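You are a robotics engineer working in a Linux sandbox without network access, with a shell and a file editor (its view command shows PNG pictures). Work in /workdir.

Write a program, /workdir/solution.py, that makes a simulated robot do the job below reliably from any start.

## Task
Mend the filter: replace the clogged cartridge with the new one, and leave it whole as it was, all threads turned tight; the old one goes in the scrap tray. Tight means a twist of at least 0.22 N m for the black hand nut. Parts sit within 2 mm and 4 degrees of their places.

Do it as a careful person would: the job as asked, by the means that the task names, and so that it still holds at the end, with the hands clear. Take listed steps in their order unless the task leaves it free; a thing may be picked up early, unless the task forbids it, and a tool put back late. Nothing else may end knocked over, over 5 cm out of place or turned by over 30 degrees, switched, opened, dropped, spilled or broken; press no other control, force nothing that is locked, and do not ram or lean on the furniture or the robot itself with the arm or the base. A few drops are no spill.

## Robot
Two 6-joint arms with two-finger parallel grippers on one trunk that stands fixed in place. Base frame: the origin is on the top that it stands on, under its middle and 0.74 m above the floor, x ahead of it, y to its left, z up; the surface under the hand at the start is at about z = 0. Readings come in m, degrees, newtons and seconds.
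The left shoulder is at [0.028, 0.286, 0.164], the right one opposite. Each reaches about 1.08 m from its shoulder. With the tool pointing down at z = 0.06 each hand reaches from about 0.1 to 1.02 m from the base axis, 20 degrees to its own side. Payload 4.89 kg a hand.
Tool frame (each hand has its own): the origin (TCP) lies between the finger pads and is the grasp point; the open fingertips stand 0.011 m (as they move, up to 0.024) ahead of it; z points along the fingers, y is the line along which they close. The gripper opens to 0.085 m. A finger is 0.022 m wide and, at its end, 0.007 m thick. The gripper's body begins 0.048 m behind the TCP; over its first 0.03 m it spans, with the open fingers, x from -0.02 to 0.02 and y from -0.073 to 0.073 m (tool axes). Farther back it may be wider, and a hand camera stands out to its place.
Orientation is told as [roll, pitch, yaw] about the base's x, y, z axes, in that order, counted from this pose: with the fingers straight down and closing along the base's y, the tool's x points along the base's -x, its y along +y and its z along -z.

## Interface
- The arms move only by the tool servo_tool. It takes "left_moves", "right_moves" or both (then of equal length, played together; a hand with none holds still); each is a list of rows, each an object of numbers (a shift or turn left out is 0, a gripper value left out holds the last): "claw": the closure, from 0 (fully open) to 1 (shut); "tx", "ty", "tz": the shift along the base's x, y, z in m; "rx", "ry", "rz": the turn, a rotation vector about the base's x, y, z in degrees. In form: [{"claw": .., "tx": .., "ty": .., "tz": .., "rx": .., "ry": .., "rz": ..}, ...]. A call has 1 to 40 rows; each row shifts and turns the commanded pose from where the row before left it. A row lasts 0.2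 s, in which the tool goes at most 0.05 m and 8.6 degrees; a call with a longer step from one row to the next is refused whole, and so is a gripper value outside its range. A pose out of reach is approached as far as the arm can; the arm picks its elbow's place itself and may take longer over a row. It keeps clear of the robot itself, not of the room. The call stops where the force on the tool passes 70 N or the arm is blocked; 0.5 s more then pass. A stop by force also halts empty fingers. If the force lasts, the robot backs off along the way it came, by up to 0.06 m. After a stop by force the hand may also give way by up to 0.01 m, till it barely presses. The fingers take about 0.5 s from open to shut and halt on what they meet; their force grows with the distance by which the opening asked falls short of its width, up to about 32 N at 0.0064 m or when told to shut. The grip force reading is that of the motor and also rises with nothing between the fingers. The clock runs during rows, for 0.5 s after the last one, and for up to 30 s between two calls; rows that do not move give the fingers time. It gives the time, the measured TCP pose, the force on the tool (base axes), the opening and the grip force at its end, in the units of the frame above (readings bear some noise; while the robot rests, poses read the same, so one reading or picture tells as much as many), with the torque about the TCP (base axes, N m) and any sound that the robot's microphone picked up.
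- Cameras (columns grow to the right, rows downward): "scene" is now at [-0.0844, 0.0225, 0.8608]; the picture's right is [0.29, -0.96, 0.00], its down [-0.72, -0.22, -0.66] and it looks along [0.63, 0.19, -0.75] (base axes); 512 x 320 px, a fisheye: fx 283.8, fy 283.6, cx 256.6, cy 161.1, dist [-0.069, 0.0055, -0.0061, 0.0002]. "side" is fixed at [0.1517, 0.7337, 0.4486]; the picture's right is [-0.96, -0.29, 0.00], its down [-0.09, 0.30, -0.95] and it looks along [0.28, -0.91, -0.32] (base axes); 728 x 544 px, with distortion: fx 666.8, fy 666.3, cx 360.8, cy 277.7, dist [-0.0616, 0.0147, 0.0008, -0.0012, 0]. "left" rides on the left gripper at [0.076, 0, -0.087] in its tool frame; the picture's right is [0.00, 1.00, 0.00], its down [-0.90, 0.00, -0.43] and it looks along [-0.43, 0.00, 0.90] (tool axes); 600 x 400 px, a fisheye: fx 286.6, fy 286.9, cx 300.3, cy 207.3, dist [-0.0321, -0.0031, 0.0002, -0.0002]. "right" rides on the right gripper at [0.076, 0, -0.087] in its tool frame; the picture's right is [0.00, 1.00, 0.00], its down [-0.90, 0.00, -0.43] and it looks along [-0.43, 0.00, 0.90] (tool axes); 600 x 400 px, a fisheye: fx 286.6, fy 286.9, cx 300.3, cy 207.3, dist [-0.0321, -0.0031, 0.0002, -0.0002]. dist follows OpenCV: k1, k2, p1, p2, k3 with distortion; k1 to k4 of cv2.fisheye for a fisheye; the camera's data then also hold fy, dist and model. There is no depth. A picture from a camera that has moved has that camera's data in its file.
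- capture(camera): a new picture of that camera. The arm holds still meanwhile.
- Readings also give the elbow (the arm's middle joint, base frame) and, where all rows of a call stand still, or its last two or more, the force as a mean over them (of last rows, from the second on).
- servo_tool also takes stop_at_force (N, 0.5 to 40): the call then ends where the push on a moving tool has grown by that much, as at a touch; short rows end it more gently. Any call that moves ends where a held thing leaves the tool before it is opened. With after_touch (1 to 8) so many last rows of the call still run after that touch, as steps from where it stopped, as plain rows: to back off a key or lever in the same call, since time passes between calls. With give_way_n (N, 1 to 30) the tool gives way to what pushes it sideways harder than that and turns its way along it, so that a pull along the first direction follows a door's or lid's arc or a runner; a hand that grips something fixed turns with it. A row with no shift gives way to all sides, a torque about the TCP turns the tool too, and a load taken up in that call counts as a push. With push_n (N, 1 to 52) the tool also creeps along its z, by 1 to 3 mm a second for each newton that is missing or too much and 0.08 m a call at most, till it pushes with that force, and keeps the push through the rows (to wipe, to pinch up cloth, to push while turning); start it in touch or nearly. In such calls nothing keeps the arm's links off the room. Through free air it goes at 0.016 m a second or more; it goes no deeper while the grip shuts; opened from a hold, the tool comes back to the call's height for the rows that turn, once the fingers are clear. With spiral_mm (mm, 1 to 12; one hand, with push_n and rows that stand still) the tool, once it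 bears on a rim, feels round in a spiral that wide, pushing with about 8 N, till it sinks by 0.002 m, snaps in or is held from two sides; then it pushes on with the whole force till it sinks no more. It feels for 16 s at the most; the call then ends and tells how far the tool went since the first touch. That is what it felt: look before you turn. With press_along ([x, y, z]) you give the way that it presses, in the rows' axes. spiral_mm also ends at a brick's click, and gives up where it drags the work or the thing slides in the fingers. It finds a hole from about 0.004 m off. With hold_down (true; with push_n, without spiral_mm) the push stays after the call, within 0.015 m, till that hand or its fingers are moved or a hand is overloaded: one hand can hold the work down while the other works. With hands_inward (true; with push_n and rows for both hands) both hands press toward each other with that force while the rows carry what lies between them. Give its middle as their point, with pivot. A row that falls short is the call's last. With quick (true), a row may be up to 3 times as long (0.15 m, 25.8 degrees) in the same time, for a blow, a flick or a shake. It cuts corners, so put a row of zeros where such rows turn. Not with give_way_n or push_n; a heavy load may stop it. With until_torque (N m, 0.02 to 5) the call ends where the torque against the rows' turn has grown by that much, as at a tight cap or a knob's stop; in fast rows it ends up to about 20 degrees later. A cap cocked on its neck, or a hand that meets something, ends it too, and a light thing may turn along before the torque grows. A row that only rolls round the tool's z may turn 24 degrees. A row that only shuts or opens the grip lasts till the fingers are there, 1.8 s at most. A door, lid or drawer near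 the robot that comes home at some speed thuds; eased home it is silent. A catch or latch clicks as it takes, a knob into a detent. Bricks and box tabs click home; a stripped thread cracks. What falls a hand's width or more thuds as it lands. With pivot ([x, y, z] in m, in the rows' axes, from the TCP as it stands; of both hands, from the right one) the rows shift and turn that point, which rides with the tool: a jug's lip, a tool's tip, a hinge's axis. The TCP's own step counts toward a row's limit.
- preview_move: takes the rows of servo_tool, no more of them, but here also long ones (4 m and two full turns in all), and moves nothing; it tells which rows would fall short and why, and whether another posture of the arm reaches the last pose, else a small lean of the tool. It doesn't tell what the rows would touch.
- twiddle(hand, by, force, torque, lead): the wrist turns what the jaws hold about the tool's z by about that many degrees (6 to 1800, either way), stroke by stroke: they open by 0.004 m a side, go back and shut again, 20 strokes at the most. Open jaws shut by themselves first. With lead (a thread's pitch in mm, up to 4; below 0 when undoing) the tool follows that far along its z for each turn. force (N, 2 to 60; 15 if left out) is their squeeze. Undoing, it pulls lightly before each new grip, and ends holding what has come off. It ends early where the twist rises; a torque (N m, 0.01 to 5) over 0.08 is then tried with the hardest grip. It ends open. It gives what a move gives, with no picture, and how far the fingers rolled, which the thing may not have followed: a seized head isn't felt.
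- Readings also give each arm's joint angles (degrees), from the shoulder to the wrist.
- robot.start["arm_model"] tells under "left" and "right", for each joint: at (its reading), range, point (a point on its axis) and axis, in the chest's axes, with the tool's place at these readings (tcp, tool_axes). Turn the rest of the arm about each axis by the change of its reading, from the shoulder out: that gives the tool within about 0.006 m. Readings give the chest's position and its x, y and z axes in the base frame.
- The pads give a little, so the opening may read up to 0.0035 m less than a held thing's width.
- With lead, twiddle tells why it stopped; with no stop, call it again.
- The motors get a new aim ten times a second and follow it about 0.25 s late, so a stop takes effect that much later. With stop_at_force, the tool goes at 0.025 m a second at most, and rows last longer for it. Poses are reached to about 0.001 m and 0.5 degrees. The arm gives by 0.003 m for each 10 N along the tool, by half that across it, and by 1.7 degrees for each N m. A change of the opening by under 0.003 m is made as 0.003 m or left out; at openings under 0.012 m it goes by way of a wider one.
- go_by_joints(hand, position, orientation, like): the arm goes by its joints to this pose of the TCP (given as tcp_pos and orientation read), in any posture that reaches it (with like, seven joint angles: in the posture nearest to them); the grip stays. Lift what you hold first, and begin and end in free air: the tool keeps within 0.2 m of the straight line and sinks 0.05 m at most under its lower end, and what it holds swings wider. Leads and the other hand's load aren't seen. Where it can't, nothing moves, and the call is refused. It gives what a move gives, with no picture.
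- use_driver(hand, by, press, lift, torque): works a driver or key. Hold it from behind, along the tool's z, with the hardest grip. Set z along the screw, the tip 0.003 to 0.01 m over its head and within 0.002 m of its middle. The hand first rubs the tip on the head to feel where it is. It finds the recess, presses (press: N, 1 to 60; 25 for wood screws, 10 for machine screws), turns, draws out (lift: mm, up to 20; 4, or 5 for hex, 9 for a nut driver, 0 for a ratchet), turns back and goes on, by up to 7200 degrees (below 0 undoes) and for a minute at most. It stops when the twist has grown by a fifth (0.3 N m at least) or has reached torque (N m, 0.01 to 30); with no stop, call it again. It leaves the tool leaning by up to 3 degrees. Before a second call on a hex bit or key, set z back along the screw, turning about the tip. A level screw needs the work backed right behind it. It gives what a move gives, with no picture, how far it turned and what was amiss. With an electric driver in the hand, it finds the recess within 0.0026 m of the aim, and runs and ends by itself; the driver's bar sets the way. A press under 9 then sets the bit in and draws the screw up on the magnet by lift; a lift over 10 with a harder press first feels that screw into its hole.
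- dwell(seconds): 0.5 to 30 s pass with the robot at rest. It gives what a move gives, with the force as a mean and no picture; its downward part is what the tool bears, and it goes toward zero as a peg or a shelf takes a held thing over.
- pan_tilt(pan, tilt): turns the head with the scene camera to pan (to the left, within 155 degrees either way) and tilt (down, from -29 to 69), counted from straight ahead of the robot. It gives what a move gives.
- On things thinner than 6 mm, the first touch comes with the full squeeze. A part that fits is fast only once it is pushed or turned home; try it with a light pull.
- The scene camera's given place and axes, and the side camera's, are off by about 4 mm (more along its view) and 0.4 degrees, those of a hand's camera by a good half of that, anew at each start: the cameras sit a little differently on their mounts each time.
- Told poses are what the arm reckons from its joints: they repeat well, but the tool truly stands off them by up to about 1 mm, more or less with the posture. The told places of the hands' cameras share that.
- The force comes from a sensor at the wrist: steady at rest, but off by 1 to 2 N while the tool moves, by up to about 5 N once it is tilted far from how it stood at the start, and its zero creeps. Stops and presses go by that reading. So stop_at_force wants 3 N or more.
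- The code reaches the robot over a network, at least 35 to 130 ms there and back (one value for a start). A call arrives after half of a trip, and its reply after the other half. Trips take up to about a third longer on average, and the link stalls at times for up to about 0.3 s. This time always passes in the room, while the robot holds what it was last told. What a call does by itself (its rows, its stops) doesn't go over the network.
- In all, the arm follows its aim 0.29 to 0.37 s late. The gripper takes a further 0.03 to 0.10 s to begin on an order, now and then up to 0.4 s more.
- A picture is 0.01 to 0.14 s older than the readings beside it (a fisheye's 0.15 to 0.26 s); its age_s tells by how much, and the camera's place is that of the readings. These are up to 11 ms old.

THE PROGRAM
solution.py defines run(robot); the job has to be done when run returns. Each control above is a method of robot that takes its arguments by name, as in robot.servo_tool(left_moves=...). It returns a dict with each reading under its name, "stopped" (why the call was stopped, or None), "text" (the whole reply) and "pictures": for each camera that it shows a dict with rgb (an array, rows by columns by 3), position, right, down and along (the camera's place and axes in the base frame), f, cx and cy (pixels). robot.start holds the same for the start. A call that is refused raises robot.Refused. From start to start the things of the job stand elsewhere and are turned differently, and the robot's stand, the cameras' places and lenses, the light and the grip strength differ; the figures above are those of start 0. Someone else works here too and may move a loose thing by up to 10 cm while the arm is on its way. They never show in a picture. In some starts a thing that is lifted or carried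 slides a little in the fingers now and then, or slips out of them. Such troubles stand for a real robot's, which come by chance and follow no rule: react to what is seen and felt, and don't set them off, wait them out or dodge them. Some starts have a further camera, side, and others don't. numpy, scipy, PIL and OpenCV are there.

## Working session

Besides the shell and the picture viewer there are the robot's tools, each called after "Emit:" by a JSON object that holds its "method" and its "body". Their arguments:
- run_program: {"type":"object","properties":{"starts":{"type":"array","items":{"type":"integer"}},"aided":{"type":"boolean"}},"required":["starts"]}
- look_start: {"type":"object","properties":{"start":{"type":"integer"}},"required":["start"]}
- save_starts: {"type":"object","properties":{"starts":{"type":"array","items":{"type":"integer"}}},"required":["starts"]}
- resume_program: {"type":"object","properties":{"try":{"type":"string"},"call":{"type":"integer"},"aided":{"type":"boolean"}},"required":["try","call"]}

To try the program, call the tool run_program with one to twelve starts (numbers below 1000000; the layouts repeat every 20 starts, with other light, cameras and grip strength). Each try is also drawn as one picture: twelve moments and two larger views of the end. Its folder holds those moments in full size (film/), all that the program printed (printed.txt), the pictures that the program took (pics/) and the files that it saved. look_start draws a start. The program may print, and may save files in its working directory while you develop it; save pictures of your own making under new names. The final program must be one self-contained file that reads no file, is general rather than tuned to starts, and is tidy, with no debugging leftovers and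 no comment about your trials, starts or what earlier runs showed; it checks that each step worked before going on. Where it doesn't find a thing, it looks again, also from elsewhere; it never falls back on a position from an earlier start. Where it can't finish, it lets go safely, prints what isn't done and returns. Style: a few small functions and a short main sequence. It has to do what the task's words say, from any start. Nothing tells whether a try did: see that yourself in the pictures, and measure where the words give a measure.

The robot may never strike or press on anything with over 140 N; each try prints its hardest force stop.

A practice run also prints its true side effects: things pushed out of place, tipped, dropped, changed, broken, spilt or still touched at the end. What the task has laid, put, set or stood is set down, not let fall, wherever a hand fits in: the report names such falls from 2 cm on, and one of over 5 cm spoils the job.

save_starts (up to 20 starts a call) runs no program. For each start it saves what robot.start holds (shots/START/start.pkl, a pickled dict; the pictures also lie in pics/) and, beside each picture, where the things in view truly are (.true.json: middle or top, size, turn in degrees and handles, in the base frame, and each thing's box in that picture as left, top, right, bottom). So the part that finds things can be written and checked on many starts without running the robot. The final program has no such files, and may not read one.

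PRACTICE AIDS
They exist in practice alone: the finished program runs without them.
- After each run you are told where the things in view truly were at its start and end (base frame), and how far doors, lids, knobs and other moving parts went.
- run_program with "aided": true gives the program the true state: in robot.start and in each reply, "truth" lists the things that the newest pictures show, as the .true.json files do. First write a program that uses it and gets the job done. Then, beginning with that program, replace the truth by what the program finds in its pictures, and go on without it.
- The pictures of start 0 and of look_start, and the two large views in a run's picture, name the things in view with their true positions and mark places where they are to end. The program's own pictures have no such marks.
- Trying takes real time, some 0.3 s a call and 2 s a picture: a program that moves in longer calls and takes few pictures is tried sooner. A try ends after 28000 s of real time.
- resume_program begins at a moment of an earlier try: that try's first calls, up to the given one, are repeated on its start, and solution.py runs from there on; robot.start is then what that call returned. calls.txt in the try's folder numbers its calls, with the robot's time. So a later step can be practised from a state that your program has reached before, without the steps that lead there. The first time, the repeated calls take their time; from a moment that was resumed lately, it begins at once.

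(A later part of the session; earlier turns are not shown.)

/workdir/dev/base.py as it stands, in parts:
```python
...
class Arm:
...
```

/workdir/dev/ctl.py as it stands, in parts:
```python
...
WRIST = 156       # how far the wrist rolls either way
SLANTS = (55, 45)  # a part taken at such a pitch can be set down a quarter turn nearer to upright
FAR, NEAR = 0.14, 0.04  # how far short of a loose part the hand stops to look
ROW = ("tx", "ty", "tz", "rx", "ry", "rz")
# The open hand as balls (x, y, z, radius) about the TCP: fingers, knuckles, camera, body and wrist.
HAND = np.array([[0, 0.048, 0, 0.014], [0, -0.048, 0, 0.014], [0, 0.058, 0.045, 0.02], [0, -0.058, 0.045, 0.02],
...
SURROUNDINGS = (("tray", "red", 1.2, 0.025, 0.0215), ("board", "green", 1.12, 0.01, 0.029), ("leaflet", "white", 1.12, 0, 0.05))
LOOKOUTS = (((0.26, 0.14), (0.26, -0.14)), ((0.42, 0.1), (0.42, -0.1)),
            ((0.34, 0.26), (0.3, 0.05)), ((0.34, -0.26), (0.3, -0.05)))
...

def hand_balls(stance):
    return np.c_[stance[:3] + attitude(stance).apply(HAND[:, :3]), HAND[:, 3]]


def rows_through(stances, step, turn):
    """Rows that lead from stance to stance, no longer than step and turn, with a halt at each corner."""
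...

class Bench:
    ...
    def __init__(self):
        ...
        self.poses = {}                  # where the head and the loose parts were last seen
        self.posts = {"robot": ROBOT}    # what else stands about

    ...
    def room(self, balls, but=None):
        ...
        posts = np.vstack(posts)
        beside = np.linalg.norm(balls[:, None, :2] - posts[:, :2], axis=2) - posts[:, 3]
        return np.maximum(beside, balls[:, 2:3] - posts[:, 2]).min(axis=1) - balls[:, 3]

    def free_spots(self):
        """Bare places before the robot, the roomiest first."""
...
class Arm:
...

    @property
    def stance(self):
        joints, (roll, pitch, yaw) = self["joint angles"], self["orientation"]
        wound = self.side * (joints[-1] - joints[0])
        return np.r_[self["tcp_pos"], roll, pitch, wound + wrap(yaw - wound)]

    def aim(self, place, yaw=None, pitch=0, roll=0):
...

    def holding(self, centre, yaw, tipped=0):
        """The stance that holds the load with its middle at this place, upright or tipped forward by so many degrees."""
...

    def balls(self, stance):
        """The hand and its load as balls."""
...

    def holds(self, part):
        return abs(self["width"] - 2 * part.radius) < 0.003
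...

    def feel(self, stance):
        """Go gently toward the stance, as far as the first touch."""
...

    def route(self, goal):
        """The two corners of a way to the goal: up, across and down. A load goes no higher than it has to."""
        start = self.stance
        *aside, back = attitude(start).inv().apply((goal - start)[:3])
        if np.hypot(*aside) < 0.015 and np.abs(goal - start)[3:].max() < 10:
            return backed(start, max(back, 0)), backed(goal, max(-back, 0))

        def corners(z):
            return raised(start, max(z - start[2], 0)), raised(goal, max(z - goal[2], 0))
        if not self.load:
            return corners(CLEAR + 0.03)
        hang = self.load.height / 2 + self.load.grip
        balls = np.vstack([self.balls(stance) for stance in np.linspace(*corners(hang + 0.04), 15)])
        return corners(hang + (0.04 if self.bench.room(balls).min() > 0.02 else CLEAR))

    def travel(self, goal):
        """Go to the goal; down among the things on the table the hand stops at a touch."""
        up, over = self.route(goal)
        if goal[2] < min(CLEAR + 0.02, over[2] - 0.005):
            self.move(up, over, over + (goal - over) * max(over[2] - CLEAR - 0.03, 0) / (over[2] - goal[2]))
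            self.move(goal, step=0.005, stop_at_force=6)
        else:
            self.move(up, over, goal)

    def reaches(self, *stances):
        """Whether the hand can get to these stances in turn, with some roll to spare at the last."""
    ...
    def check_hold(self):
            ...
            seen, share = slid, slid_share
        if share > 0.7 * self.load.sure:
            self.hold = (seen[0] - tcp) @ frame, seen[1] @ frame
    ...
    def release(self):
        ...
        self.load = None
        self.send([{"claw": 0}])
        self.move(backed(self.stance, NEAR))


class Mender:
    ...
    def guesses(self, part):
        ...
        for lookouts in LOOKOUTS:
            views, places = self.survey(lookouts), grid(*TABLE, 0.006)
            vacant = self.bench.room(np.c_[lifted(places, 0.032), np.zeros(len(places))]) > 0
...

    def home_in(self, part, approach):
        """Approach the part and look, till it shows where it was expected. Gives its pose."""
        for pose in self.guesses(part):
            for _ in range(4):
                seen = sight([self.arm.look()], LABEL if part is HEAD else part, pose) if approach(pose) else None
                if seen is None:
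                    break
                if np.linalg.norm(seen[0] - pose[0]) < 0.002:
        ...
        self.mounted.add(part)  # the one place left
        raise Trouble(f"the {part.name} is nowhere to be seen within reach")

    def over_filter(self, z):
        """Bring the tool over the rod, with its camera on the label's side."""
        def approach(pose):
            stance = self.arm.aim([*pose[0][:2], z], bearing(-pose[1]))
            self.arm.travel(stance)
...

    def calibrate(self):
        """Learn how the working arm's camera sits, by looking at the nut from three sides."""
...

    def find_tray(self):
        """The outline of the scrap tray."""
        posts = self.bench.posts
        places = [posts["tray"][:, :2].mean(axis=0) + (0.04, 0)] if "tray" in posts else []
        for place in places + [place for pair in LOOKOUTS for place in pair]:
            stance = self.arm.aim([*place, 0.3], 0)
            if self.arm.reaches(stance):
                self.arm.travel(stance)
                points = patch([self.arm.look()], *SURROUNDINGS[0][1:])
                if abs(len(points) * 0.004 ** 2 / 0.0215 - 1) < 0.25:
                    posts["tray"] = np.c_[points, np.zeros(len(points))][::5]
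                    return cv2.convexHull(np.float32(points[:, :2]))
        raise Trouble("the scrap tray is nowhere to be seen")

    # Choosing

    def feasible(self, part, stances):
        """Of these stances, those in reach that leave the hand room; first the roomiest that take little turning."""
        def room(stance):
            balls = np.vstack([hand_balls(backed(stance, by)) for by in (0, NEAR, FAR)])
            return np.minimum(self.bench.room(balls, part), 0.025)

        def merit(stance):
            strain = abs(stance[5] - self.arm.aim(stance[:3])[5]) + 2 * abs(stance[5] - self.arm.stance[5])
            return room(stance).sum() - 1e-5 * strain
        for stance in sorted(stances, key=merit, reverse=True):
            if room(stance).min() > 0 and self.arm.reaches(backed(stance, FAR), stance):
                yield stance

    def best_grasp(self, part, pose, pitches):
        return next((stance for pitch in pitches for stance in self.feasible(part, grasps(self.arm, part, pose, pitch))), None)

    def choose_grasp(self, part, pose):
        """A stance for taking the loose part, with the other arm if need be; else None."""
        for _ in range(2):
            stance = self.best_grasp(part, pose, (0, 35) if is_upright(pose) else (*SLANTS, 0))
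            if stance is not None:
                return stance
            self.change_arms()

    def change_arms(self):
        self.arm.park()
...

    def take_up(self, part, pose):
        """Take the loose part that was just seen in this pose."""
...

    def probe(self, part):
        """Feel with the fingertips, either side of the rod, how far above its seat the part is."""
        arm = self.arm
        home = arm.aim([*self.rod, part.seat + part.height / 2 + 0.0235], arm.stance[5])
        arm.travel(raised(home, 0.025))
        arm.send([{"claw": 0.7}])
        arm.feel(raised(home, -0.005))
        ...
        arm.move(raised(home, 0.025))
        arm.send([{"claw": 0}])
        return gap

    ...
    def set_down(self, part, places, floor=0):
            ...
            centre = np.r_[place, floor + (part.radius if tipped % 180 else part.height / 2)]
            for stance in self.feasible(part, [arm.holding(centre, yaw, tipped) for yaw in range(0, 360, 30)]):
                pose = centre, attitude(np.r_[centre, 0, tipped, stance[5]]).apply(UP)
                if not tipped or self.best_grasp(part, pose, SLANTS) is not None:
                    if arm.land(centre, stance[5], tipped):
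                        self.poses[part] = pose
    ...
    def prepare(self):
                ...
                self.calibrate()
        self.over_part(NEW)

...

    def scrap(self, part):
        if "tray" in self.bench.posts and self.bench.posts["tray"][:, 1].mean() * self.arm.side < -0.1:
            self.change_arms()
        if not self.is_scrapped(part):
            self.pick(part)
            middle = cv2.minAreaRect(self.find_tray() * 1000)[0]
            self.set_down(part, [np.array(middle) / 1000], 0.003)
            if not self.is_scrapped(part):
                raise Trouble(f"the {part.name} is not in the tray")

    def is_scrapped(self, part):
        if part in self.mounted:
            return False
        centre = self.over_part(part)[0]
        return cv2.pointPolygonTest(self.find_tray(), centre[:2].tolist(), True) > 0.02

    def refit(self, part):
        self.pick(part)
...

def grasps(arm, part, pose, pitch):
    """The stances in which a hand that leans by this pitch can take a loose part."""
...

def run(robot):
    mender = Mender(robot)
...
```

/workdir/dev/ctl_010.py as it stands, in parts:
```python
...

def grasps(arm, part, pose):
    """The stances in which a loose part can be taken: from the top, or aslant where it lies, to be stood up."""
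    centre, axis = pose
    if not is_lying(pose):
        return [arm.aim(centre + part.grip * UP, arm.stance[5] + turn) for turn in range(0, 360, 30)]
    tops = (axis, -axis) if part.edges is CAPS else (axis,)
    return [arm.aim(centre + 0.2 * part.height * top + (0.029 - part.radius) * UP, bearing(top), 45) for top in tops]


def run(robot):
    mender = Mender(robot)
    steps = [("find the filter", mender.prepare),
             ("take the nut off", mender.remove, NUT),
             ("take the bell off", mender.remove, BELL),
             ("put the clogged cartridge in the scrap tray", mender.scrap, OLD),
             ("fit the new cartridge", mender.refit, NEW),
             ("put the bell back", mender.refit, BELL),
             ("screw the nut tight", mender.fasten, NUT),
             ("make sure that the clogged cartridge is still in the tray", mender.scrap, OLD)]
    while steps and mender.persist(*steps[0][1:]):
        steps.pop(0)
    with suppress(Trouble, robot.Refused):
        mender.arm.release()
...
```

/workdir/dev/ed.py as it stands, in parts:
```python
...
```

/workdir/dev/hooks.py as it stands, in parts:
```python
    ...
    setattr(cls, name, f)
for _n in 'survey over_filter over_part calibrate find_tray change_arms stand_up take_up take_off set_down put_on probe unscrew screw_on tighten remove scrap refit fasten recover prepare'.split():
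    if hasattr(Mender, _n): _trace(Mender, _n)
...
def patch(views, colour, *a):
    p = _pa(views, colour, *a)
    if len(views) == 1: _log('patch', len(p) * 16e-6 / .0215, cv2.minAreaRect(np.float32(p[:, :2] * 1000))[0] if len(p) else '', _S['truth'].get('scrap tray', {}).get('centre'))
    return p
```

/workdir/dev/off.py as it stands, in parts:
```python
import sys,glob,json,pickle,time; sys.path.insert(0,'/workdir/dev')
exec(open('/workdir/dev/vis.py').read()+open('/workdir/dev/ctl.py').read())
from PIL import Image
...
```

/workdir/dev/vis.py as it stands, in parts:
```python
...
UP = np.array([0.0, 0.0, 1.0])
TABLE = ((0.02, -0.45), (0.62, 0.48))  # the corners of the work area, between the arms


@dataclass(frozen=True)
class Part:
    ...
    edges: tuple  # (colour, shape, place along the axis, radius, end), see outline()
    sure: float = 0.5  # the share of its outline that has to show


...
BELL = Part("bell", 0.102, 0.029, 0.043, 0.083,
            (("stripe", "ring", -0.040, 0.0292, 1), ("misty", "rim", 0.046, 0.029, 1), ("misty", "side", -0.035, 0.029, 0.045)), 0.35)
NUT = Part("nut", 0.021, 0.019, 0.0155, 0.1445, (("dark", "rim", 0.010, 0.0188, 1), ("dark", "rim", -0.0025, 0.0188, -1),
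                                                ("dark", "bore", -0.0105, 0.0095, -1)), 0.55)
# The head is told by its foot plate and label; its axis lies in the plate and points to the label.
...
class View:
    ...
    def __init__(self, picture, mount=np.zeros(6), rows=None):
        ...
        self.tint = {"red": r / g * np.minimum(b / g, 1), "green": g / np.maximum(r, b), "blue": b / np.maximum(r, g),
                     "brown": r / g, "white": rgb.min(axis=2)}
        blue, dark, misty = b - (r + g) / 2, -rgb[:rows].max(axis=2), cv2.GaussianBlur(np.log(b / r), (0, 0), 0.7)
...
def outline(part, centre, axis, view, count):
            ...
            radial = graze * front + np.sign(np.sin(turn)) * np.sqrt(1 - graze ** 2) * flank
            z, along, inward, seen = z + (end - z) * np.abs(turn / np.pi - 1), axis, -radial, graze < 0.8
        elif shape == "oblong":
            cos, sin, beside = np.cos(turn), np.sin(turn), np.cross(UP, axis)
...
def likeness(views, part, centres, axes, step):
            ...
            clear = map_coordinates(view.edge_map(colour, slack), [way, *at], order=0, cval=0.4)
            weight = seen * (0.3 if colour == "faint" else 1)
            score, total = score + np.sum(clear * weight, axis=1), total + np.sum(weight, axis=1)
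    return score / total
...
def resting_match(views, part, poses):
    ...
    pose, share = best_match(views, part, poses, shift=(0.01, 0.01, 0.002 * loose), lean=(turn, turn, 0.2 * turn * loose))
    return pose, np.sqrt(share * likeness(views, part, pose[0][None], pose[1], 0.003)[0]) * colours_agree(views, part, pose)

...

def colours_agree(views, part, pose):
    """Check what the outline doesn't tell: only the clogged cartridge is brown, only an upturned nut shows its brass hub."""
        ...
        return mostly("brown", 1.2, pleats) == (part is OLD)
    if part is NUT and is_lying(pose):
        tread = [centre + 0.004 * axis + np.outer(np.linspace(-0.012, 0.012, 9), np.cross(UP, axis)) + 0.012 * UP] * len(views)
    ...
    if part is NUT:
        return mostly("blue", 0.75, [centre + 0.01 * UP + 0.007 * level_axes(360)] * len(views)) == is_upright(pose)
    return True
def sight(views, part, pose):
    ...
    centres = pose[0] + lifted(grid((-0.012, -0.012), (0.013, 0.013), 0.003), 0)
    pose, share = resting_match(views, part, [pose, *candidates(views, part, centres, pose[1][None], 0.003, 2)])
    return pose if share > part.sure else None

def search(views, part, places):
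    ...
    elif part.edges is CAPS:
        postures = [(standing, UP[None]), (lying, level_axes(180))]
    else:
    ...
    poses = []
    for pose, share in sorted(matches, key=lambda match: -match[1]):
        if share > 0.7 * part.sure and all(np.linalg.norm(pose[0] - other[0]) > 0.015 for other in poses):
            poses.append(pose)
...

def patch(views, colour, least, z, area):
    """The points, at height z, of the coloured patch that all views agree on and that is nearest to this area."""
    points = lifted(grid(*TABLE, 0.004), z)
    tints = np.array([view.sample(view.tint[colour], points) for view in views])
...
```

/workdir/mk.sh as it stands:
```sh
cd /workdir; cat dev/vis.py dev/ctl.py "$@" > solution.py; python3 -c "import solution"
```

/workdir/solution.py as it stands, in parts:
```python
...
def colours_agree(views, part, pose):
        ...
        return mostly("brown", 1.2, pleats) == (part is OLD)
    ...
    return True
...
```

```bash
cd /workdir && python3 - <<'EOF'
import sys; sys.path.insert(0,'dev')
from ed import edit
edit('dev/vis.py',
'''            z, along, inward, seen = z + (end - z) * np.abs(turn / np.pi - 1), axis, -radial, graze < 0.8
''','''            seen = (graze < 0.8) & ((end - z) / np.hypot(1, height * graze / r) > 0.009)
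            z, along, inward = z + (end - z) * np.abs(turn / np.pi - 1), axis, -radial
''',
('    if part is NUT and is_lying(pose):','        return mostly("blue", 0.75, [centre + 0.01'),'    if part is NUT and not is_lying(pose):\n')
EOF
cat > dev/v7.py <<'EOF'
exec(open('/workdir/dev/v2.py').read().split("def cases")[0])
def q(v,part,pose):
    centres = pose[0] + lifted(grid((-0.012, -0.012), (0.013, 0.013), 0.003), 0)
    return resting_match([v], part, [pose, *candidates([v], part, centres, pose[1][None], 0.003, 2)])
def one(run):
    out=[]; rng=np.random.default_rng(0); A=looks(run); seen=set()
    for n,L in A.items():
        if 'survey' in L['by'] or 'calibrate' in L['by'] or L['load'] or 'over_filter' in L['by']: continue
        v=None
        for nm,part in PARTS.items():
            t=L['truth'].get(NAMES.get(part.name,part.name))
            if not t or t['centre'][2]>.07 or t['tilt']>120: continue
            p=tpose(L,part); d=np.linalg.norm(p[0][:2]-L['stance'][:2]); h=L['stance'][2]
            if d>(0.15 if h>.16 else 0.06): continue
            kind=('far' if h>.16 else 'near')+('-lying' if t['tilt']>45 else '')
            key=(nm,kind,tuple(np.round(p[0],2)),tuple(np.round(L['stance'][:3]*25)))
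            if key in seen: continue
            seen.add(key); v=v or view(run,n)[0]
            if not 10<v.project(p[0])[0]<(245 if h>.16 else 390): continue
            r=q(v,part,p)
            if part is BELL and t['tilt']>45: r=max(r,q(v,part,(p[0],-p[1])),key=lambda m:m[1])
            a=rng.uniform(0,6.28); f=(p[0]+rng.uniform(.04,.09)*np.r_[np.cos(a),np.sin(a),0],p[1])
            out.append((nm,kind,r[1],np.linalg.norm((r[0][0]-p[0])[:2])*1000,q(v,part,f)[1] if v.shows(f[0][None])[0] else 0,run,n))
    return out
if __name__=='__main__':
    runs=[r for r in sorted(os.listdir('runs')) if os.path.exists(f'runs/{r}/looks.pkl') and r.startswith(sys.argv[1])]
    with Pool(2,maxtasksperchild=1) as P: R=sum(P.map(one,runs,1),[])
    for k in sorted({r[:2] for r in R}):
        a=sorted([r for r in R if r[:2]==k],key=lambda r:r[2])
        print(k,len(a),'true',[f'{r[2]:.2f} {r[5]}:{r[6]}' for r in a[:3]],'med %.2f'%a[len(a)//2][2],'err',np.round(sorted(r[3] for r in a)[-2:],1),'absent',[round(float(x),2) for x in sorted(r[4] for r in a)[-3:]])
EOF
time timeout 570 python3 dev/v7.py 0
```

```text
('bell', 'far') 12 true ['0.65 015_start14:348', '0.67 014_start45:332', '0.67 015_start14:374'] med 0.71 err [2.3 2.4] absent [0.33, 0.35, 0.37]
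('bell', 'far-lying') 2 true ['0.60 015_start6:189', '0.71 015_start13:165'] med 0.71 err [1.6 2.2] absent [0.25, 0.35]
('bell', 'near') 29 true ['0.62 014_start45:337', '0.63 015_start9:160', '0.65 014_start45:341'] med 0.71 err [3.0 3.2] absent [0.34, 0.37, 0.4]
('bell', 'near-lying') 3 true ['0.71 015_start13:170', '0.72 015_start13:174', '0.77 015_start13:197'] med 0.72 err [0.8 1.8] absent [0.24, 0.33, 0.42]
('new', 'far') 14 true ['0.78 010_start21:65', '0.80 015_start19:65', '0.82 010_start2:62'] med 0.84 err [2.4 2.8] absent [0.04, 0.1, 0.11]
('new', 'far-lying') 2 true ['0.96 015_start11:379', '0.96 015_start11:316'] med 0.96 err [1.2 2.5] absent [0.01, 0.06]
('new', 'near') 30 true ['0.84 009_start31:66', '0.84 014_start45:305', '0.85 014_start2:194'] med 0.89 err [2.6 2.7] absent [0.13, 0.15, 0.16]
('new', 'near-lying') 15 true ['0.80 008_start25:267', '0.83 014_start24:245', '0.88 014_start24:252'] med 0.92 err [2.5 2.7] absent [0.12, 0.13, 0.34]
('nut', 'far') 23 true ['0.77 015_start13:350', '0.82 015_start13:132', '0.95 014_start45:369'] med 0.99 err [1.9 2.2] absent [0.33, 0.35, 0.37]
('nut', 'near') 30 true ['0.68 015_start13:393', '0.77 014_start45:376', '0.78 015_start13:399'] med 0.97 err [2.0 2.1] absent [0.32, 0.33, 0.5]
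('old', 'far') 23 true ['0.00 008_start1:150', '0.00 008_start18:147', '0.00 008_start25:162'] med 0.78 err [2.1 2.2] absent [0.07, 0.14, 0.15]
('old', 'far-lying') 1 true ['0.86 015_start11:220'] med 0.86 err [2.5] absent [0.71]
('old', 'near') 18 true ['0.86 008_start25:158', '0.87 015_start11:257', '0.89 008_start1:146'] med 0.91 err [1.8 2.0] absent [0.01, 0.02, 0.02]
('old', 'near-lying') 3 true ['0.87 015_start11:216', '0.92 015_start14:221', '0.94 015_start11:232'] med 0.92 err [1.6 1.9] absent [0.0, 0.0, 0.18]
real	0m30.595s
user	0m56.242s
sys	0m2.689s
```

```bash
cd /workdir && time timeout 570 python3 dev/v2.py nut 01
```

```text
nut  010_start2   137 140 [400.0 -21.0  11.0] t0 rank 0 true 1.00 false 0.73 [403.0 -20.0  14.0] az 0.1 n 4 10s
nut  014_start24  207 210 [358.0  40.0  11.0] t0 rank 0 true 1.00 false 0.88 [ 219.0 -163.0   22.0] az -0.1 n 4 10s
nut  014_start25  147 150 [64. 34. 11.] t180 rank 1 true 0.82 false 0.87 [266. -55.  22.] az -0.1 n 8 10s <<<
nut  015_start11  192 195 [201.   0.  11.] t0 rank 0 true 0.99 false 0.93 [463. 323.  23.] az -0.1 n 3 10s
nut  015_start11  686 689 [252.  43.  11.] t0 rank 0 true 0.99 false 0.77 [481. 292.  16.] az 1.0 n 5 11s
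nut  015_start13  124 127 [276.  16.  11.] t0 rank 1 true 0.94 false 0.97 [ 249. -172.   17.] az 0.1 n 4 11s <<<
nut  015_start14  175 178 [180.   1.  11.] t0 rank 0 true 1.00 false 0.75 [302. -74.  23.] az 0.0 n 7 10s
nut  015_start14  436 439 [ 329. -186.   11.] t0 rank 2 true 0.60 false 0.72 [303. -77.  19.] az -0.1 n 5 10s <<<
nut  015_start17  152 155 [182. -81.  11.] t0 rank 0 true 1.00 false 0.67 [ 121. -405.   22.] az 0.0 n 6 11s
nut  015_start19  180 183 [399.   0.  11.] t0 rank 0 true 1.00 false 0.93 [295. 297.  22.] az -0.2 n 4 10s
nut  015_start19  196 199 [399.   0.  11.] t0 rank 0 true 0.99 false 0.86 [529. 315.  23.] az -0.0 n 5 10s
nut  015_start3   183 186 [ 161. -101.   11.] t0 rank 0 true 0.97 false 0.74 [121. 397.  23.] az 0.0 n 4 11s
nut  015_start6   158 161 [179. -59.  11.] t0 rank 0 true 0.99 false 0.69 [ 128. -394.   23.] az -0.0 n 5 11s
nut  015_start9   187 190 [ 140. -119.   11.] t0 rank 0 true 0.98 false 0.76 [123. 402.  23.] az 0.0 n 6 10s
real	1m20.494s
user	2m29.845s
sys	0m7.580s
```

```bash
cd /workdir && python3 - <<'EOF'
import sys; sys.path.insert(0,'dev')
from ed import edit
edit('dev/vis.py',
'''    sure: float = 0.5  # the share of its outline that has to show
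''','''
    @property
    def span(self):
        """How wide the fingers open for it."""
        return 2 * self.radius + 0.016
''',
'0.029, 0.045)), 0.35)','0.029, 0.045)))',
'''("dark", "bore", -0.0105, 0.0095, -1)), 0.55)''','''("dark", "side", -0.0025, 0.0188, 0.010), ("dark", "bore", -0.0105, 0.0095, -1)))''',
'between the arms\n','between the arms\nSURE = 0.53  # a part that matches so well is there\n',
'return pose if share > part.sure else None','return pose if quality > SURE else None',
'    pose, share = resting_match(views, part, [pose, *','    pose, quality = resting_match(views, part, [pose, *',
'''    for pose, share in sorted(matches, key=lambda match: -match[1]):
        if share > 0.7 * part.sure and''','''    for pose, quality in sorted(matches, key=lambda match: -match[1]):
        if quality > 0.8 * SURE and''',
'(lying, level_axes(180))]','(lying, level_axes(180)), (lying + 0.015, unit(level_axes(360) + 0.35 * UP))]',
'''def patch(views, colour, least, z, area):''','''def patch(views, colour, least, z, area, near=TABLE[0]):''',
'grid(*TABLE, 0.004), z)','grid(near, TABLE[1], 0.004), z)')
edit('dev/ctl.py',
('SLANTS =','ROW ='),'''NEAR = 0.04       # how far short of a loose part the hand stops to look
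TIPS = 0.0235     # how far the nearly shut fingertips stand ahead of the TCP
''',
('# The open hand as balls','LOOKOUTS ='),'''# The hand as balls (x, y, z, radius): camera, body and wrist about the TCP, and a finger about its pad.
HAND = np.array([[-0.08, 0, 0.105, 0.035], [0, 0, 0.1, 0.045], [0, 0, 0.17, 0.045], [0, 0, 0.242, 0.065]])
FINGER = np.array([[0.006, 0.004, -0.016, 0.005], [-0.006, 0.004, -0.016, 0.005], [0, 0.009, 0.015, 0.011], [0, 0.016, 0.045, 0.02]])
# Things to keep clear of are posts (x, y, top, radius): the robot's mast, its feet, the ground that is
# hard to reach round them, and whatever stands beside the work area.
FIXTURES = [(0.03, 0, 0, 0.06)] + [post for side in (1, -1) for post in (
    (0.06, 0.42 * side, 0.25, 0.09), (0.06, 0.42 * side, 0, 0.2), (0.35, 0.97 * side, 0.15, 0.5))]
# The filter head as posts (to the side of its rod, top, radius): plate, collar, ports and rod.
HEAD_POSTS = ((0, 0.01, 0.08), (0, 0.04, 0.04), (0.055, 0.035, 0.02), (-0.055, 0.035, 0.02), (0, 0.155, 0.008))
# The colour, least tint, height and area of the flat things; the leaflet stands behind the others.
FLAT = {"tray": ("red", 1.2, 0.025, 0.0215), "board": ("green", 1.12, 0.01, 0.029), "leaflet": ("white", 1.12, 0, 0.05, (0.4, -0.4))}
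OPEN_AIR = ((0.24, -0.16), (0.42, 0.16))  # where either hand moves freely
''',
('def hand_balls','def rows_through'),'',
('        self.posts = {"robot"','        beside = np.linalg'),'''        self.patches = {name: np.zeros((0, 3)) for name in FLAT}
        self.posts = FIXTURES

    def note_surroundings(self, views):
        for name, known in self.patches.items():
            self.patches[name] = known if len(known) else patch(views, *FLAT[name])
        tray, board, leaflet = self.patches.values()
        wall = [point for point in tray[:, :2] if self.depth_in_tray(point) < 0.006]
        # The leaflet leans back from its front edge, and so does whatever stands beyond what was seen.
        back, horizon = grid((0.4, -0.6), (0.8, 0.6), 0.015), leaflet[:, 0].max(initial=0.48)
        rise = [1.4 * (x - leaflet[abs(leaflet[:, 1] - y) < 0.03, 0].min(initial=horizon)) for x, y in back]
        self.posts = np.array(FIXTURES + [(*point, 0.03, 0) for point in wall] + [(x, y, 0, 0) for x, y, _ in tray[::5]]
                              + [(*point, 0.005) for point in board[::5]]
                              + [(*point, min(top, 0.27), 0.008) for point, top in zip(back, rise) if top > 0])

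    def depth_in_tray(self, point):
        return cv2.pointPolygonTest(cv2.convexHull(np.float32(self.patches["tray"][:, :2])), point[:2].tolist(), True)

    def room(self, balls, but=None):
        """How far each of these balls stays from everything on the table but one part."""
        posts = [self.posts]
        for part, (centre, axis) in self.poses.items():
            if part is HEAD:
                posts += [[*(centre + out * np.cross(UP, axis))[:2], top, radius] for out, top, radius in HEAD_POSTS]
                posts += [[*centre[:2], fitted.seat + fitted.height / 2, fitted.radius] for fitted in self.mounted]
            elif part is not but:
                posts += [[*point[:2], 2 * centre[2], part.radius] for point in spine(part, centre, axis)]
        posts = np.vstack(posts)
''',
'''    def free_spots(self):''','''    def vacant(self):
        """The places where a part that is missed might be."""
        strips = np.array_split(grid(*TABLE, 0.006), 20)
        return np.vstack([strip[self.room(np.c_[lifted(strip, 0.02), 0 * strip[:, 0]]) > 0] for strip in strips])

    def free_spots(self):''',
'def rows_through','''def spine(part, centre, axis):
    """Points on a part's axis: its middle and one near each end."""
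    return centre + np.outer((0, 0.35, -0.35), axis) * part.height


def rows_through''',
'''    def holding(self''','''    def facing(self, place, way):
        """The stance at this place in which the camera looks that way, as nearly as the wrist allows."""
        stance = self.aim(place)
        return stance + [0, 0, 0, 0, 0, np.clip(wrap(bearing(way) - stance[5]), -WRIST, WRIST)]

    def holding(self''',
('    def balls(self','    def holds'),'''    def balls(self, stance, width):
        """The fingers at this opening, the hand and the two joints behind it, as balls."""
        finger, turn = FINGER + [0, width / 2, 0, 0], attitude(stance)
        balls = np.r_[finger, finger * [1, -1, 1, 1], HAND]
        balls[:, :3] = stance[:3] + turn.apply(balls[:, :3])
        across = attitude(self.aim(balls[-1, :3])).apply([0, 1, 0])
        joint = balls[-1, :3] - 0.1 * unit(np.cross(across, turn.apply(UP)))
        return np.r_[balls, [[*joint, 0.06], [*(joint + 0.127 * self.side * across), 0.06]]]

''',
'''    def feel(self''','''    def open(self, width=0.085):
        self.send([{"claw": max(1 - float(width) / 0.085, 0)}])

    def feel(self''',
('    def route(self','    def reaches'),'''    def route(self, goal):
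        """The corners of a way to the goal: up, across with the hand upright, and down. A load stays low where it can."""
        start, z = self.stance, CLEAR + 0.03
        *aside, back = attitude(start).inv().apply((goal - start)[:3])
        if np.hypot(*aside) < 0.015 and np.abs(goal - start)[3:].max() < 10:
            return [backed(start, max(back, 0)), backed(goal, max(-back, 0))]
        if self.load:
            low = self.bench.room(np.linspace([*start[:2], 0.12, 0.1], [*goal[:2], 0.12, 0.1], 15)).min() > 0
            z = self.load.height / 2 + self.load.grip + (0.04 if low else CLEAR)
        up, over = (raised(stance, max(z - stance[2], 0)) for stance in (start, goal))
        return [up, *(stance * [1, 1, 1, 0, 0, 1] for stance in (up, over) if abs(stance[4]) > 10), over]

    def travel(self, goal):
        """Go to the goal; down among the things on the table the hand stops at a touch."""
        *way, over = self.route(goal)
        if goal[2] < min(CLEAR + 0.02, over[2] - 0.005):
            self.move(*way, over, over + (goal - over) * max(over[2] - CLEAR - 0.03, 0) / (over[2] - goal[2]))
            self.move(goal, step=0.005, stop_at_force=6)
        else:
            self.move(*way, over, goal)

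''',
'if share > 0.7 * self.load.sure:','if share > 0.3:',
'''        self.send([{"claw": 0}])
        self.move(backed(self.stance, NEAR))
''','''        self.open(self["width"] + 0.02)
        self.send(rows_through([self.stance, backed(self.stance, NEAR)], 0.02, 8))
        self.open()
''',
('            views, places = self.survey','    def home_in'),'''            views = self.survey(lookouts)
            yield from search(views, part, self.bench.vacant())[:3]

''',
('    def home_in','                if seen is None:'),'''    def home_in(self, part, approach):
        """Approach the part and look, till it shows where it was expected. Gives its pose."""
        for pose in self.guesses(part):
            for _ in range(4):
                approach(*pose)
                seen = sight([self.arm.look()], LABEL if part is HEAD else part, pose)
''',
' is nowhere to be seen within reach',' is nowhere to be seen',
('''        def approach(pose):
            stance = self.arm.aim''','    def calibrate'),'''        def approach(centre, axis):
            self.arm.travel(self.arm.facing([*centre[:2], z], -axis))
        self.rod = self.home_in(HEAD, approach)[0][:2] + self.arm.bias

    def locate(self, part):
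        """The pose of a loose part, as seen from close by and not from behind the filter."""
        def approach(centre, _):
            place = np.r_[np.clip(centre[:2], *OPEN_AIR), 0.24]
            with suppress(Trouble):
                self.arm.travel(self.arm.facing(place, centre - place + 0.02 * unit(self.poses[HEAD][0] - centre)))
        return self.home_in(part, approach)

''',
('    def find_tray','    def change_arms'),'''    def find_tray(self):
        """Look at the scrap tray from above. Gives its middle."""
        known = self.bench.patches["tray"]
        for place in ([known[:, :2].mean(axis=0) + (0.04, 0)] if len(known) else []) + list(sum(LOOKOUTS, ())):
            stance = self.arm.aim([*place, 0.3], 0)
            if self.arm.reaches(stance):
                self.arm.travel(stance)
                views = [self.arm.look()]
                points = patch(views, *FLAT["tray"])
                if 0.8 < len(points) * 0.004 ** 2 / FLAT["tray"][3] < 1.35:
                    self.bench.patches["tray"] = points
                    self.bench.note_surroundings(views)
                    return np.array(cv2.minAreaRect(np.float32(1000 * points[:, :2]))[0]) / 1000
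        raise Trouble("the scrap tray is nowhere to be seen")

    # Choosing

    def feasible(self, part, stances, width):
        """Of these stances, those in reach that leave the hand room; first the roomiest that take little turning."""
        def room(stance):
            balls = np.vstack([self.arm.balls(backed(stance, by), width) for by in (0, NEAR)])
            return np.minimum(self.bench.room(balls, part), 0.025)

        def merit(stance):
            strain = abs(stance[5] - self.arm.aim(stance[:3])[5]) + 2 * abs(stance[5] - self.arm.stance[5])
            return room(stance).sum() - 1e-5 * strain
        for stance in sorted(stances, key=merit, reverse=True):
            if room(stance).min() > 0 and self.arm.reaches(backed(stance, NEAR), stance):
                yield stance

    def best_stance(self, choices, part, pose, width):
        """The best of the choices for a part in this pose, or None."""
        return next((stance for group in choices(self.arm, part, pose) for stance in self.feasible(part, group, width)), None)

    def choose(self, *wishes):
        """The best stance, with the other arm if need be."""
        stance = self.best_stance(*wishes)
        if stance is None:
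            self.change_arms()
            stance = self.best_stance(*wishes)
        return stance

''',
('    def take_up','    def probe'),'''    def take_up(self, part, stance):
        """Take the loose part that was just seen, with two more looks on the way down."""
        arm, pose = self.arm, self.poses.pop(part)
        arm.open(part.span)
        for short, slack in ((NEAR, 0.01), (0, 0.006)):
            arm.travel(backed(stance, short))
            seen = sight([arm.look()], part, pose)
            if seen is None or np.linalg.norm((seen[0] - pose[0])[:2]) > slack:
                raise Trouble(f"the {part.name} is no longer under the hand")
            stance, pose = stance + np.r_[(seen[0] - pose[0])[:2], 0, 0, 0, 0], seen
        reverse = part.edges is CAPS and pose[1] @ attitude(stance).apply([1, 0, 1]) < 0
        arm.take(part, (pose[0], -pose[1] if reverse else pose[1]))

    def drag(self, part, pose):
        """Roll or slide a part that leaves the fingers no room toward the open, with the fingertips on top of it."""
        def merit(shift):
            balls = np.c_[lifted(spine(part, *pose) + shift, 0), np.zeros(3)]
            return self.bench.room(balls, part).min() - 0.1 * np.linalg.norm(balls[0, :2] - (0.3, 0))
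        shift = max(0.03 * level_axes(360, 30), key=merit)
        stance = self.choose(touches, part, (pose[0] - shift / 4, pose[1]), 0)
        if stance is None:
            raise Trouble(f"the {part.name} is out of reach")
        self.arm.open(0)
        self.arm.travel(raised(stance, 0.02))
        self.arm.feel(raised(stance, -0.01))
        self.arm.move(self.arm.stance + np.r_[shift[:2], -0.001, 0, 0, 0], step=0.002, stop_at_force=15)
        self.arm.release()

    def stand_up(self, part):
        """See to it that the loose part stands upright where it can be taken from the top. Gives the stance for that."""
        for _ in range(8):
            pose = self.locate(part)
            stance = self.choose(grasps, part, pose, part.span)
            if stance is None:
                self.drag(part, pose)
            elif is_upright(pose) and not stance[4]:
                return stance
            else:
                self.take_up(part, stance)
                self.set_down(part, self.bench.free_spots())
        raise Trouble(f"the {part.name} does not stand")

    def pick(self, part):
        if part in self.mounted:
            self.take_off(part)
        else:
            self.take_up(part, self.stand_up(part))

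''',
'part.height / 2 + 0.0235]','part.height / 2 + TIPS]',
'arm.send([{"claw": 0.7}])','arm.open(0.0255)',
'''        arm.send([{"claw": 0}])
        return gap''','''        arm.open()
        return gap''',
'''for yaw in range(0, 360, 30)]):
''','''for yaw in range(0, 360, 30)], 0.085):
''',
'''                if not tipped or self.best_grasp(part, pose, SLANTS) is not None:
''','''                regrasp = self.best_stance(grasps, part, pose, part.span) if tipped else None
                if not tipped or regrasp is not None and regrasp[4]:
''',
'self.over_part(NEW)','self.locate(NEW)',
('    def scrap(self','    def refit'),'''    def scrap(self, part):
        if np.all(self.bench.patches["tray"][:, 1] * self.arm.side < 0):
            self.change_arms()
        if not self.is_scrapped(part):
            middle = self.find_tray()
            self.pick(part)
            self.set_down(part, [middle], 0.003)
            if not self.is_scrapped(part):
                raise Trouble(f"the {part.name} is not in the tray")

    def is_scrapped(self, part):
        if part not in self.poses:
            return False
        self.find_tray()
        return self.bench.depth_in_tray(self.locate(part)[0]) > 0.018

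''',
('def grasps(arm','def run('),'''def grasps(arm, part, pose):
    """Groups of stances for taking a loose part, the most useful first.
    What a hand takes at a pitch of 45 degrees or more it can set down a quarter turn nearer to upright."""
    centre, axis = pose
    if is_lying(pose):
        for pitch, along in ((55, 0), (45, 0), (0, 0), (45, 0.17), (0, 0.3), (0, -0.3)):
            tops = (axis,) if pitch and part.edges is not CAPS else (axis, -axis)
            along = along * part.height + (0.018 if pitch else 0)
            yield [arm.aim(centre + along * top + (0.034 - part.radius) * UP, bearing(top), pitch) for top in tops]
    else:
        for pitch in (0, 35) if is_upright(pose) else (55, 45, 0):
            yield [arm.aim(centre + part.grip * UP + 0.0002 * pitch * back, bearing(back), pitch) for back in level_axes(360, 30)]


def touches(arm, part, pose):
    """Groups of stances for touching a loose part's top."""
    for point in spine(part, *pose) if is_lying(pose) else pose[:1]:
        top = point + UP * (TIPS + (part.radius if is_lying(pose) else part.height / 2))
        yield [arm.aim(top, yaw) for yaw in range(0, 360, 30)]


''')
edit('dev/hooks.py','over_part calibrate','locate drag calibrate',
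"    if len(views) == 1: _log('patch'","    if colour == 'white': _log('leaflet', len(p), p[:, :2].min(0) * 1000 if len(p) else '', p[:, :2].max(0) * 1000 if len(p) else '', _S['truth'].get('water filter leaflet', {}).get('centre'))\n    if len(views) == 1 and colour == 'red': _log('patch'")
EOF
sh mk.sh dev/hooks.py && cat > dev/v8.py <<'EOF'
exec(open('/workdir/dev/v2.py').read().split("def cases")[0])
done=set()
for run in sorted(os.listdir('runs')):
    if not os.path.exists(f'runs/{run}/looks.pkl') or run[4:] in done: continue
    A=looks(run); a,b=list(A)[:2]
    if 'survey' not in A[a]['by']: continue
    done.add(run[4:]); views=[view(run,n,245)[0] for n in (a,b)]; t=time.time()
    B=Bench(); B.note_surroundings(views); t1=time.time()-t; pl=B.vacant(); t2=time.time()-t; p=B.patches['leaflet']; T={**A[a]['truth'],**A[b]['truth']}; l=T['water filter leaflet']
    rm=resting_match; got=[]
    def resting_match(*a):
        r=rm(*a); got.append(r); return r
    res=search(views,HEAD,pl); resting_match=rm
    print(run,[len(x) for x in B.patches.values()],(p[:,:2].min(0)*1000,p[:,:2].max(0)*1000) if len(p) else '','true front %.0f y %.0f'%(l['centre'][0]*1000-96,l['centre'][1]*1000),l['yaw'],'head err %.0f'%(1000*np.linalg.norm(res[0][0]-tpose({'truth':T},HEAD)[0])),[round(float(q),2) for q in sorted([q for _,q in got])[::-1][:2]],'%.1f %.1f'%(t1,t2))
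EOF
python3 dev/v8.py | sed 's/array//g'
```

```text
008_start1 [1546, 1809, 3275] (([ 476.0, -148.0]), ([616.0, 300.0])) true front 472 y 58 -91.0 head err 1 [0.91, 0.78] 0.1 0.4
008_start18 [1486, 1621, 3373] (([452.0, -72.0]), ([616.0, 288.0])) true front 449 y 46 -90.0 head err 1 [0.76, 0.67] 0.1 0.4
008_start25 [1569, 1829, 1217] (([516.0, 112.0]), ([616.0, 344.0])) true front 512 y 137 -92.0 head err 2 [0.89, 0.71] 0.1 0.3
009_start21 [1499, 1743, 1308] (([484.0,  68.0]), ([616.0, 292.0])) true front 472 y 58 -91.0 head err 4 [0.89, 0.79] 0.1 0.4
009_start22 [1545, 1536, 750] (([528.0, 148.0]), ([616.0, 324.0])) true front 518 y 93 -94.0 head err 3 [0.85, 0.72] 0.1 0.3
009_start24 [1505, 1510, 4084] (([ 444.0, -176.0]), ([616.0, 280.0])) true front 455 y 40 -85.0 head err 2 [0.88, 0.79] 0.1 0.4Traceback (most recent call last):
  File "/workdir/dev/v8.py", line 8, in <module>
    B=Bench(); B.note_surroundings(views); t1=time.time()-t; pl=B.vacant(); t2=time.time()-t; p=B.patches['leaflet']; T={**A[a]['truth'],**A[b]['truth']}; l=T['water filter leaflet']
                                                                                                                                                             ~^^^^^^^^^^^^^^^^^^^^^^^^
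KeyError: 'water filter leaflet'
```

```bash
cd /workdir && time timeout 570 python3 dev/v2.py nut 01
```

```text
nut  010_start2   137 140 [400.0 -21.0  11.0] t0 rank 0 true 1.00 false 0.86 [400.0 -21.0  13.0] az 0.1 n 3 12s
nut  014_start24  207 210 [358.0  40.0  11.0] t0 rank 0 true 1.00 false 0.82 [360.0  41.0  14.0] az 0.1 n 2 11s
nut  014_start25  147 150 [64. 34. 11.] t180 rank 0 true 0.82 false 0.64 [356.  41.  29.] az 0.0 n 6 11s
nut  015_start11  192 195 [201.   0.  11.] t0 rank 0 true 0.99 false 0.88 [462. 319.  27.] az -0.0 n 5 10s
nut  015_start11  686 689 [252.  43.  11.] t0 rank 0 true 0.99 false 0.73 [ 332. -445.   30.] az 0.0 n 4 11s
nut  015_start13  124 127 [276.  16.  11.] t0 rank 0 true 0.94 false 0.72 [275.  12.  20.] az 0.0 n 3 10s
nut  015_start14  175 178 [180.   1.  11.] t0 rank 0 true 1.00 false 0.72 [180.   6.  21.] az -0.0 n 4 10s
nut  015_start14  436 439 [ 329. -186.   11.] t0 rank -1 true 0.60 false 0.62 [ 315. -187.   20.] az -0.0 n 3 11s <<<
nut  015_start17  152 155 [182. -81.  11.] t0 rank 0 true 1.00 false 0.74 [180. -79.  15.] az 0.0 n 2 11s
nut  015_start19  180 183 [399.   0.  11.] t0 rank 0 true 1.00 false 0.84 [403.   0.  13.] az 0.1 n 2 11s
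nut  015_start19  196 199 [399.   0.  11.] t0 rank 0 true 0.99 false 0.74 [521. 313.  24.] az 0.0 n 4 11s
nut  015_start3   183 186 [ 161. -101.   11.] t0 rank 0 true 0.97 false 0.71 [163. -97.  16.] az -0.0 n 3 10s
nut  015_start6   158 161 [179. -59.  11.] t0 rank 0 true 0.99 false 0.76 [180. -57.  18.] az -0.0 n 4 10s
nut  015_start9   187 190 [ 140. -119.   11.] t0 rank 0 true 0.98 false 0.72 [ 141. -120.   20.] az 0.0 n 4 10s
real	1m20.188s
user	2m37.530s
sys	0m1.155s
```

```bash
cd /workdir && python3 - <<'EOF'
import sys; sys.path.insert(0,'dev')
from ed import edit
edit('dev/vis.py',
'* colours_agree(views','* plausibility(views',
('def colours_agree','    centre, axis = pose'),'''def plausibility(views, part, pose):
    """Check what the outline doesn't tell: only the clogged cartridge is brown,
    only an upturned nut shows its brass hub, and a nut seldom stays on its edge."""
''',
'''    if part is NUT and not is_lying(pose):
''','''    if part is NUT and is_lying(pose):
        return 0.8
    if part is NUT:
''','''is_upright(pose)
    return True''','''is_upright(pose)
    return 1''')
edit('dev/ctl.py','("white", 1.12,','("white", 0.85,')
edit('dev/v8.py',"l=T['water filter leaflet']","l=[t for f in glob.glob(f'shots/{int(run[9:])%20}/pics/*.true.json') for d in [json.load(open(f))] for t in (d if isinstance(d,list) else d.get('things',d)) if t['name']=='water filter leaflet'][0]",
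"[len(x) for x in B.patches.values()],","len(p),","y %.0f'%(l['centre'][0]*1000-96,l['centre'][1]*1000)","y %.0f..%.0f'%(l['centre'][0]*1000-96,l['centre'][1]*1000-210,l['centre'][1]*1000+210)")
EOF
python3 dev/v8.py | sed 's/array//g'
```

```text
008_start1 3773 (([ 472.0, -152.0]), ([616.0, 304.0])) true front 472 y -152..268 -91.0 head err 1 [0.91, 0.78] 0.1 0.4
008_start18 4520 (([ 452.0, -172.0]), ([616.0, 292.0])) true front 449 y -164..256 -90.0 head err 1 [0.76, 0.67] 0.1 0.4
008_start25 2053 (([ 400.0, -400.0]), ([ 616.0, -208.0])) true front 512 y -73..347 -92.0 head err 2 [0.89, 0.71] 0.1 0.3
009_start21 3808 (([ 468.0, -156.0]), ([616.0, 296.0])) true front 472 y -152..268 -91.0 head err 4 [0.89, 0.79] 0.1 0.3
009_start22 811 (([524.0, 140.0]), ([616.0, 328.0])) true front 518 y -117..303 -94.0 head err 3 [0.85, 0.72] 0.1 0.3
009_start24 4485 (([ 440.0, -184.0]), ([616.0, 280.0])) true front 455 y -170..250 -85.0 head err 2 [0.88, 0.79] 0.1 0.4
009_start27 2498 (([ 400.0, -400.0]), ([ 616.0, -128.0])) true front 523 y -164..256 -88.0 head err 3 [0.89, 0.79] 0.1 0.4
009_start28 1070 (([520.0, 132.0]), ([616.0, 360.0])) true front 522 y -72..348 -92.0 head err 5 [0.88, 0.79] 0.1 0.4
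009_start30 2521 (([ 400.0, -400.0]), ([ 616.0, -148.0])) true front 504 y -54..366 -88.0 head err 2 [0.86, 0.77] 0.1 0.4
009_start31 3963 (([448.0, -20.0]), ([616.0, 456.0])) true front 448 y -21..399 -89.0 head err 3 [0.87, 0.76] 0.1 0.5
009_start33 4255 (([ 452.0, -124.0]), ([616.0, 348.0])) true front 463 y -123..297 -86.0 head err 1 [0.9, 0.76] 0.1 0.3
009_start36 4317 (([ 456.0, -112.0]), ([616.0, 352.0])) true front 459 y -113..307 -93.0 head err 3 [0.89, 0.88] 0.1 0.4
009_start39 1154 (([516.0, 116.0]), ([616.0, 340.0])) true front 514 y -28..392 -90.0 head err 1 [0.91, 0.76] 0.1 0.3
009_start52 2260 (([ 400.0, -400.0]), ([ 616.0, -212.0])) true front 457 y -154..266 -86.0 head err 1 [0.87, 0.76] 0.1 0.4
010_start2 950 (([524.0, 116.0]), ([616.0, 328.0])) true front 518 y -117..303 -94.0 head err 3 [0.81, 0.68] 0.1 0.4
014_start45 2077 (([ 400.0, -400.0]), ([ 604.0, -220.0])) true front 512 y -73..347 -92.0 head err 1 [0.88, 0.73] 0.1 0.3
015_start11 2579 (([ 400.0, -400.0]), ([ 616.0, -152.0])) true front 448 y -21..399 -89.0 head err 5 [0.88, 0.78] 0.1 0.4
015_start13 4259 (([ 452.0, -132.0]), ([616.0, 340.0])) true front 463 y -123..297 -86.0 head err 4 [0.91, 0.78] 0.1 0.4
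015_start14 824 (([512.0, -60.0]), ([616.0,  68.0])) true front 510 y -242..178 -91.0 head err 1 [0.88, 0.77] 0.1 0.3
015_start17 1970 (([ 400.0, -400.0]), ([ 616.0, -208.0])) true front 520 y -78..342 -93.0 head err 1 [0.92, 0.9] 0.1 0.3
015_start19 2159 (([ 400.0, -400.0]), ([ 616.0, -192.0])) true front 514 y -28..392 -90.0 head err 3 [0.9, 0.78] 0.1 0.4
015_start3 4481 (([ 444.0, -108.0]), ([616.0, 344.0])) true front 456 y -110..310 -93.0 head err 5 [0.91, 0.76] 0.1 0.4
015_start6 2215 (([ 400.0, -400.0]), ([ 616.0, -208.0])) true front 500 y -87..333 -82.0 head err 3 [0.88, 0.74] 0.1 0.4
015_start9 2138 (([ 400.0, -400.0]), ([ 616.0, -184.0])) true front 462 y -117..303 -85.0 head err 2 [0.83, 0.73] 0.1 0.4
```

```bash
cd /workdir && python3 - <<'EOF'
import sys; sys.path.insert(0,'dev')
from ed import edit
edit('dev/vis.py','"white": rgb.min(axis=2)}','"white": b * np.minimum(b / r, 1) ** 2}',
'''            weight = seen * (0.3 if colour == "faint" else 1)
            score, total = score + np.sum(clear * weight, axis=1), total + np.sum(weight, axis=1)''',
'''            score, total = score + np.sum(clear * seen, axis=1), total + np.sum(seen, axis=1)''')
edit('dev/ctl.py','("white", 0.85,','("white", 0.8,',
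('        # The leaflet leans back','    def depth_in_tray'),'''        self.posts = np.array(FIXTURES + [(*point, 0.03, 0) for point in wall] + [(x, y, 0, 0) for x, y, _ in tray[::5]]
                              + [(*point, 0.005) for point in board[::5]] + list(leaning_posts(*leaflet.T[:2])))

''',
'def rows_through','''def leaning_posts(xs, ys):
    """Posts for the leaflet, of which these points were seen. It leans back from its front edge, which may go on unseen."""
    for y in np.arange(ys.max(initial=-0.1) - 0.5, ys.min(initial=0.1) + 0.5, 0.012):
        front = min(xs[abs(ys - y) < 0.03], default=min(xs, default=0.48))
        for depth in np.arange(0, 0.2, 0.01):
            yield front + depth, y, 1.4 * depth, 0.005


def rows_through''')
edit('dev/v8.py',"[round(float(q),2) for q in sorted([q for _,q in got])[::-1][:2]]","'%.2f %.2f'%(max(q for _,q in got),max(q for g,q in got if np.linalg.norm(g[0]-res[0][0])>.015))")
EOF
python3 dev/v8.py | sed 's/array//g'
```

```text
008_start1 702 (([ 472.0, -164.0]), ([500.0, 288.0])) true front 472 y -152..268 -91.0 head err 1 0.90 0.73 0.1 0.3
008_start18 1331 (([ 452.0, -192.0]), ([500.0, 288.0])) true front 449 y -164..256 -90.0 head err 1 0.78 0.63 0.1 0.3
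008_start25 0  true front 512 y -73..347 -92.0 head err 2 0.87 0.64 0.1 0.5
009_start21 609 (([ 472.0, -168.0]), ([496.0, 276.0])) true front 472 y -152..268 -91.0 head err 4 0.88 0.69 0.1 0.3
009_start22 0  true front 518 y -117..303 -94.0 head err 3 0.85 0.68 0.1 0.5
009_start24 1371 (([ 444.0, -192.0]), ([504.0, 288.0])) true front 455 y -170..250 -85.0 head err 2 0.87 0.73 0.1 0.3
009_start27 0  true front 523 y -164..256 -88.0 head err 3 0.87 0.75 0.1 0.6
009_start28 0  true front 522 y -72..348 -92.0 head err 5 0.87 0.71 0.1 0.5
009_start30 0  true front 504 y -54..366 -88.0 head err 2 0.84 0.73 0.1 0.5
009_start31 1552 (([452.0, -20.0]), ([516.0, 476.0])) true front 448 y -21..399 -89.0 head err 3 0.85 0.73 0.1 0.3
009_start33 1076 (([ 456.0, -132.0]), ([508.0, 348.0])) true front 463 y -123..297 -86.0 head err 2 0.89 0.69 0.1 0.3
009_start36 945 (([ 460.0, -128.0]), ([500.0, 340.0])) true front 459 y -113..307 -93.0 head err 3 0.87 0.69 0.1 0.3
009_start39 0  true front 514 y -28..392 -90.0 head err 1 0.89 0.70 0.1 0.5
009_start52 1170 (([ 448.0, -172.0]), ([504.0, 304.0])) true front 457 y -154..266 -86.0 head err 1 0.86 0.70 0.1 0.3
010_start2 0  true front 518 y -117..303 -94.0 head err 3 0.81 0.66 0.1 0.5
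014_start45 0  true front 512 y -73..347 -92.0 head err 1 0.85 0.65 0.1 0.5
015_start11 1629 (([452.0, -24.0]), ([520.0, 464.0])) true front 448 y -21..399 -89.0 head err 5 0.87 0.73 0.1 0.3
015_start13 1110 (([ 452.0, -140.0]), ([508.0, 336.0])) true front 463 y -123..297 -86.0 head err 4 0.90 0.71 0.1 0.3
015_start14 0  true front 510 y -242..178 -91.0 head err 1 0.87 0.72 0.1 0.5
015_start17 0  true front 520 y -78..342 -93.0 head err 1 0.91 0.68 0.1 0.5
015_start19 0  true front 514 y -28..392 -90.0 head err 3 0.89 0.72 0.1 0.5
015_start3 1308 (([ 448.0, -132.0]), ([508.0, 348.0])) true front 456 y -110..310 -93.0 head err 5 0.90 0.69 0.1 0.3
015_start6 0  true front 500 y -87..333 -82.0 head err 3 0.86 0.68 0.1 0.5
015_start9 1113 (([ 448.0, -124.0]), ([504.0, 340.0])) true front 462 y -117..303 -85.0 head err 2 0.82 0.66 0.1 0.3
```

```bash
cd /workdir && sh mk.sh dev/hooks.py dev/drop.py && python3 -m pyflakes solution.py 2>&1 | head; grep -n "SLANTS\|FAR\|SURROUNDINGS\|ROBOT\|hand_balls\|over_part\|best_grasp\|\.sure" dev/vis.py dev/ctl.py
```

```text
python3.13: No module named pyflakes
```

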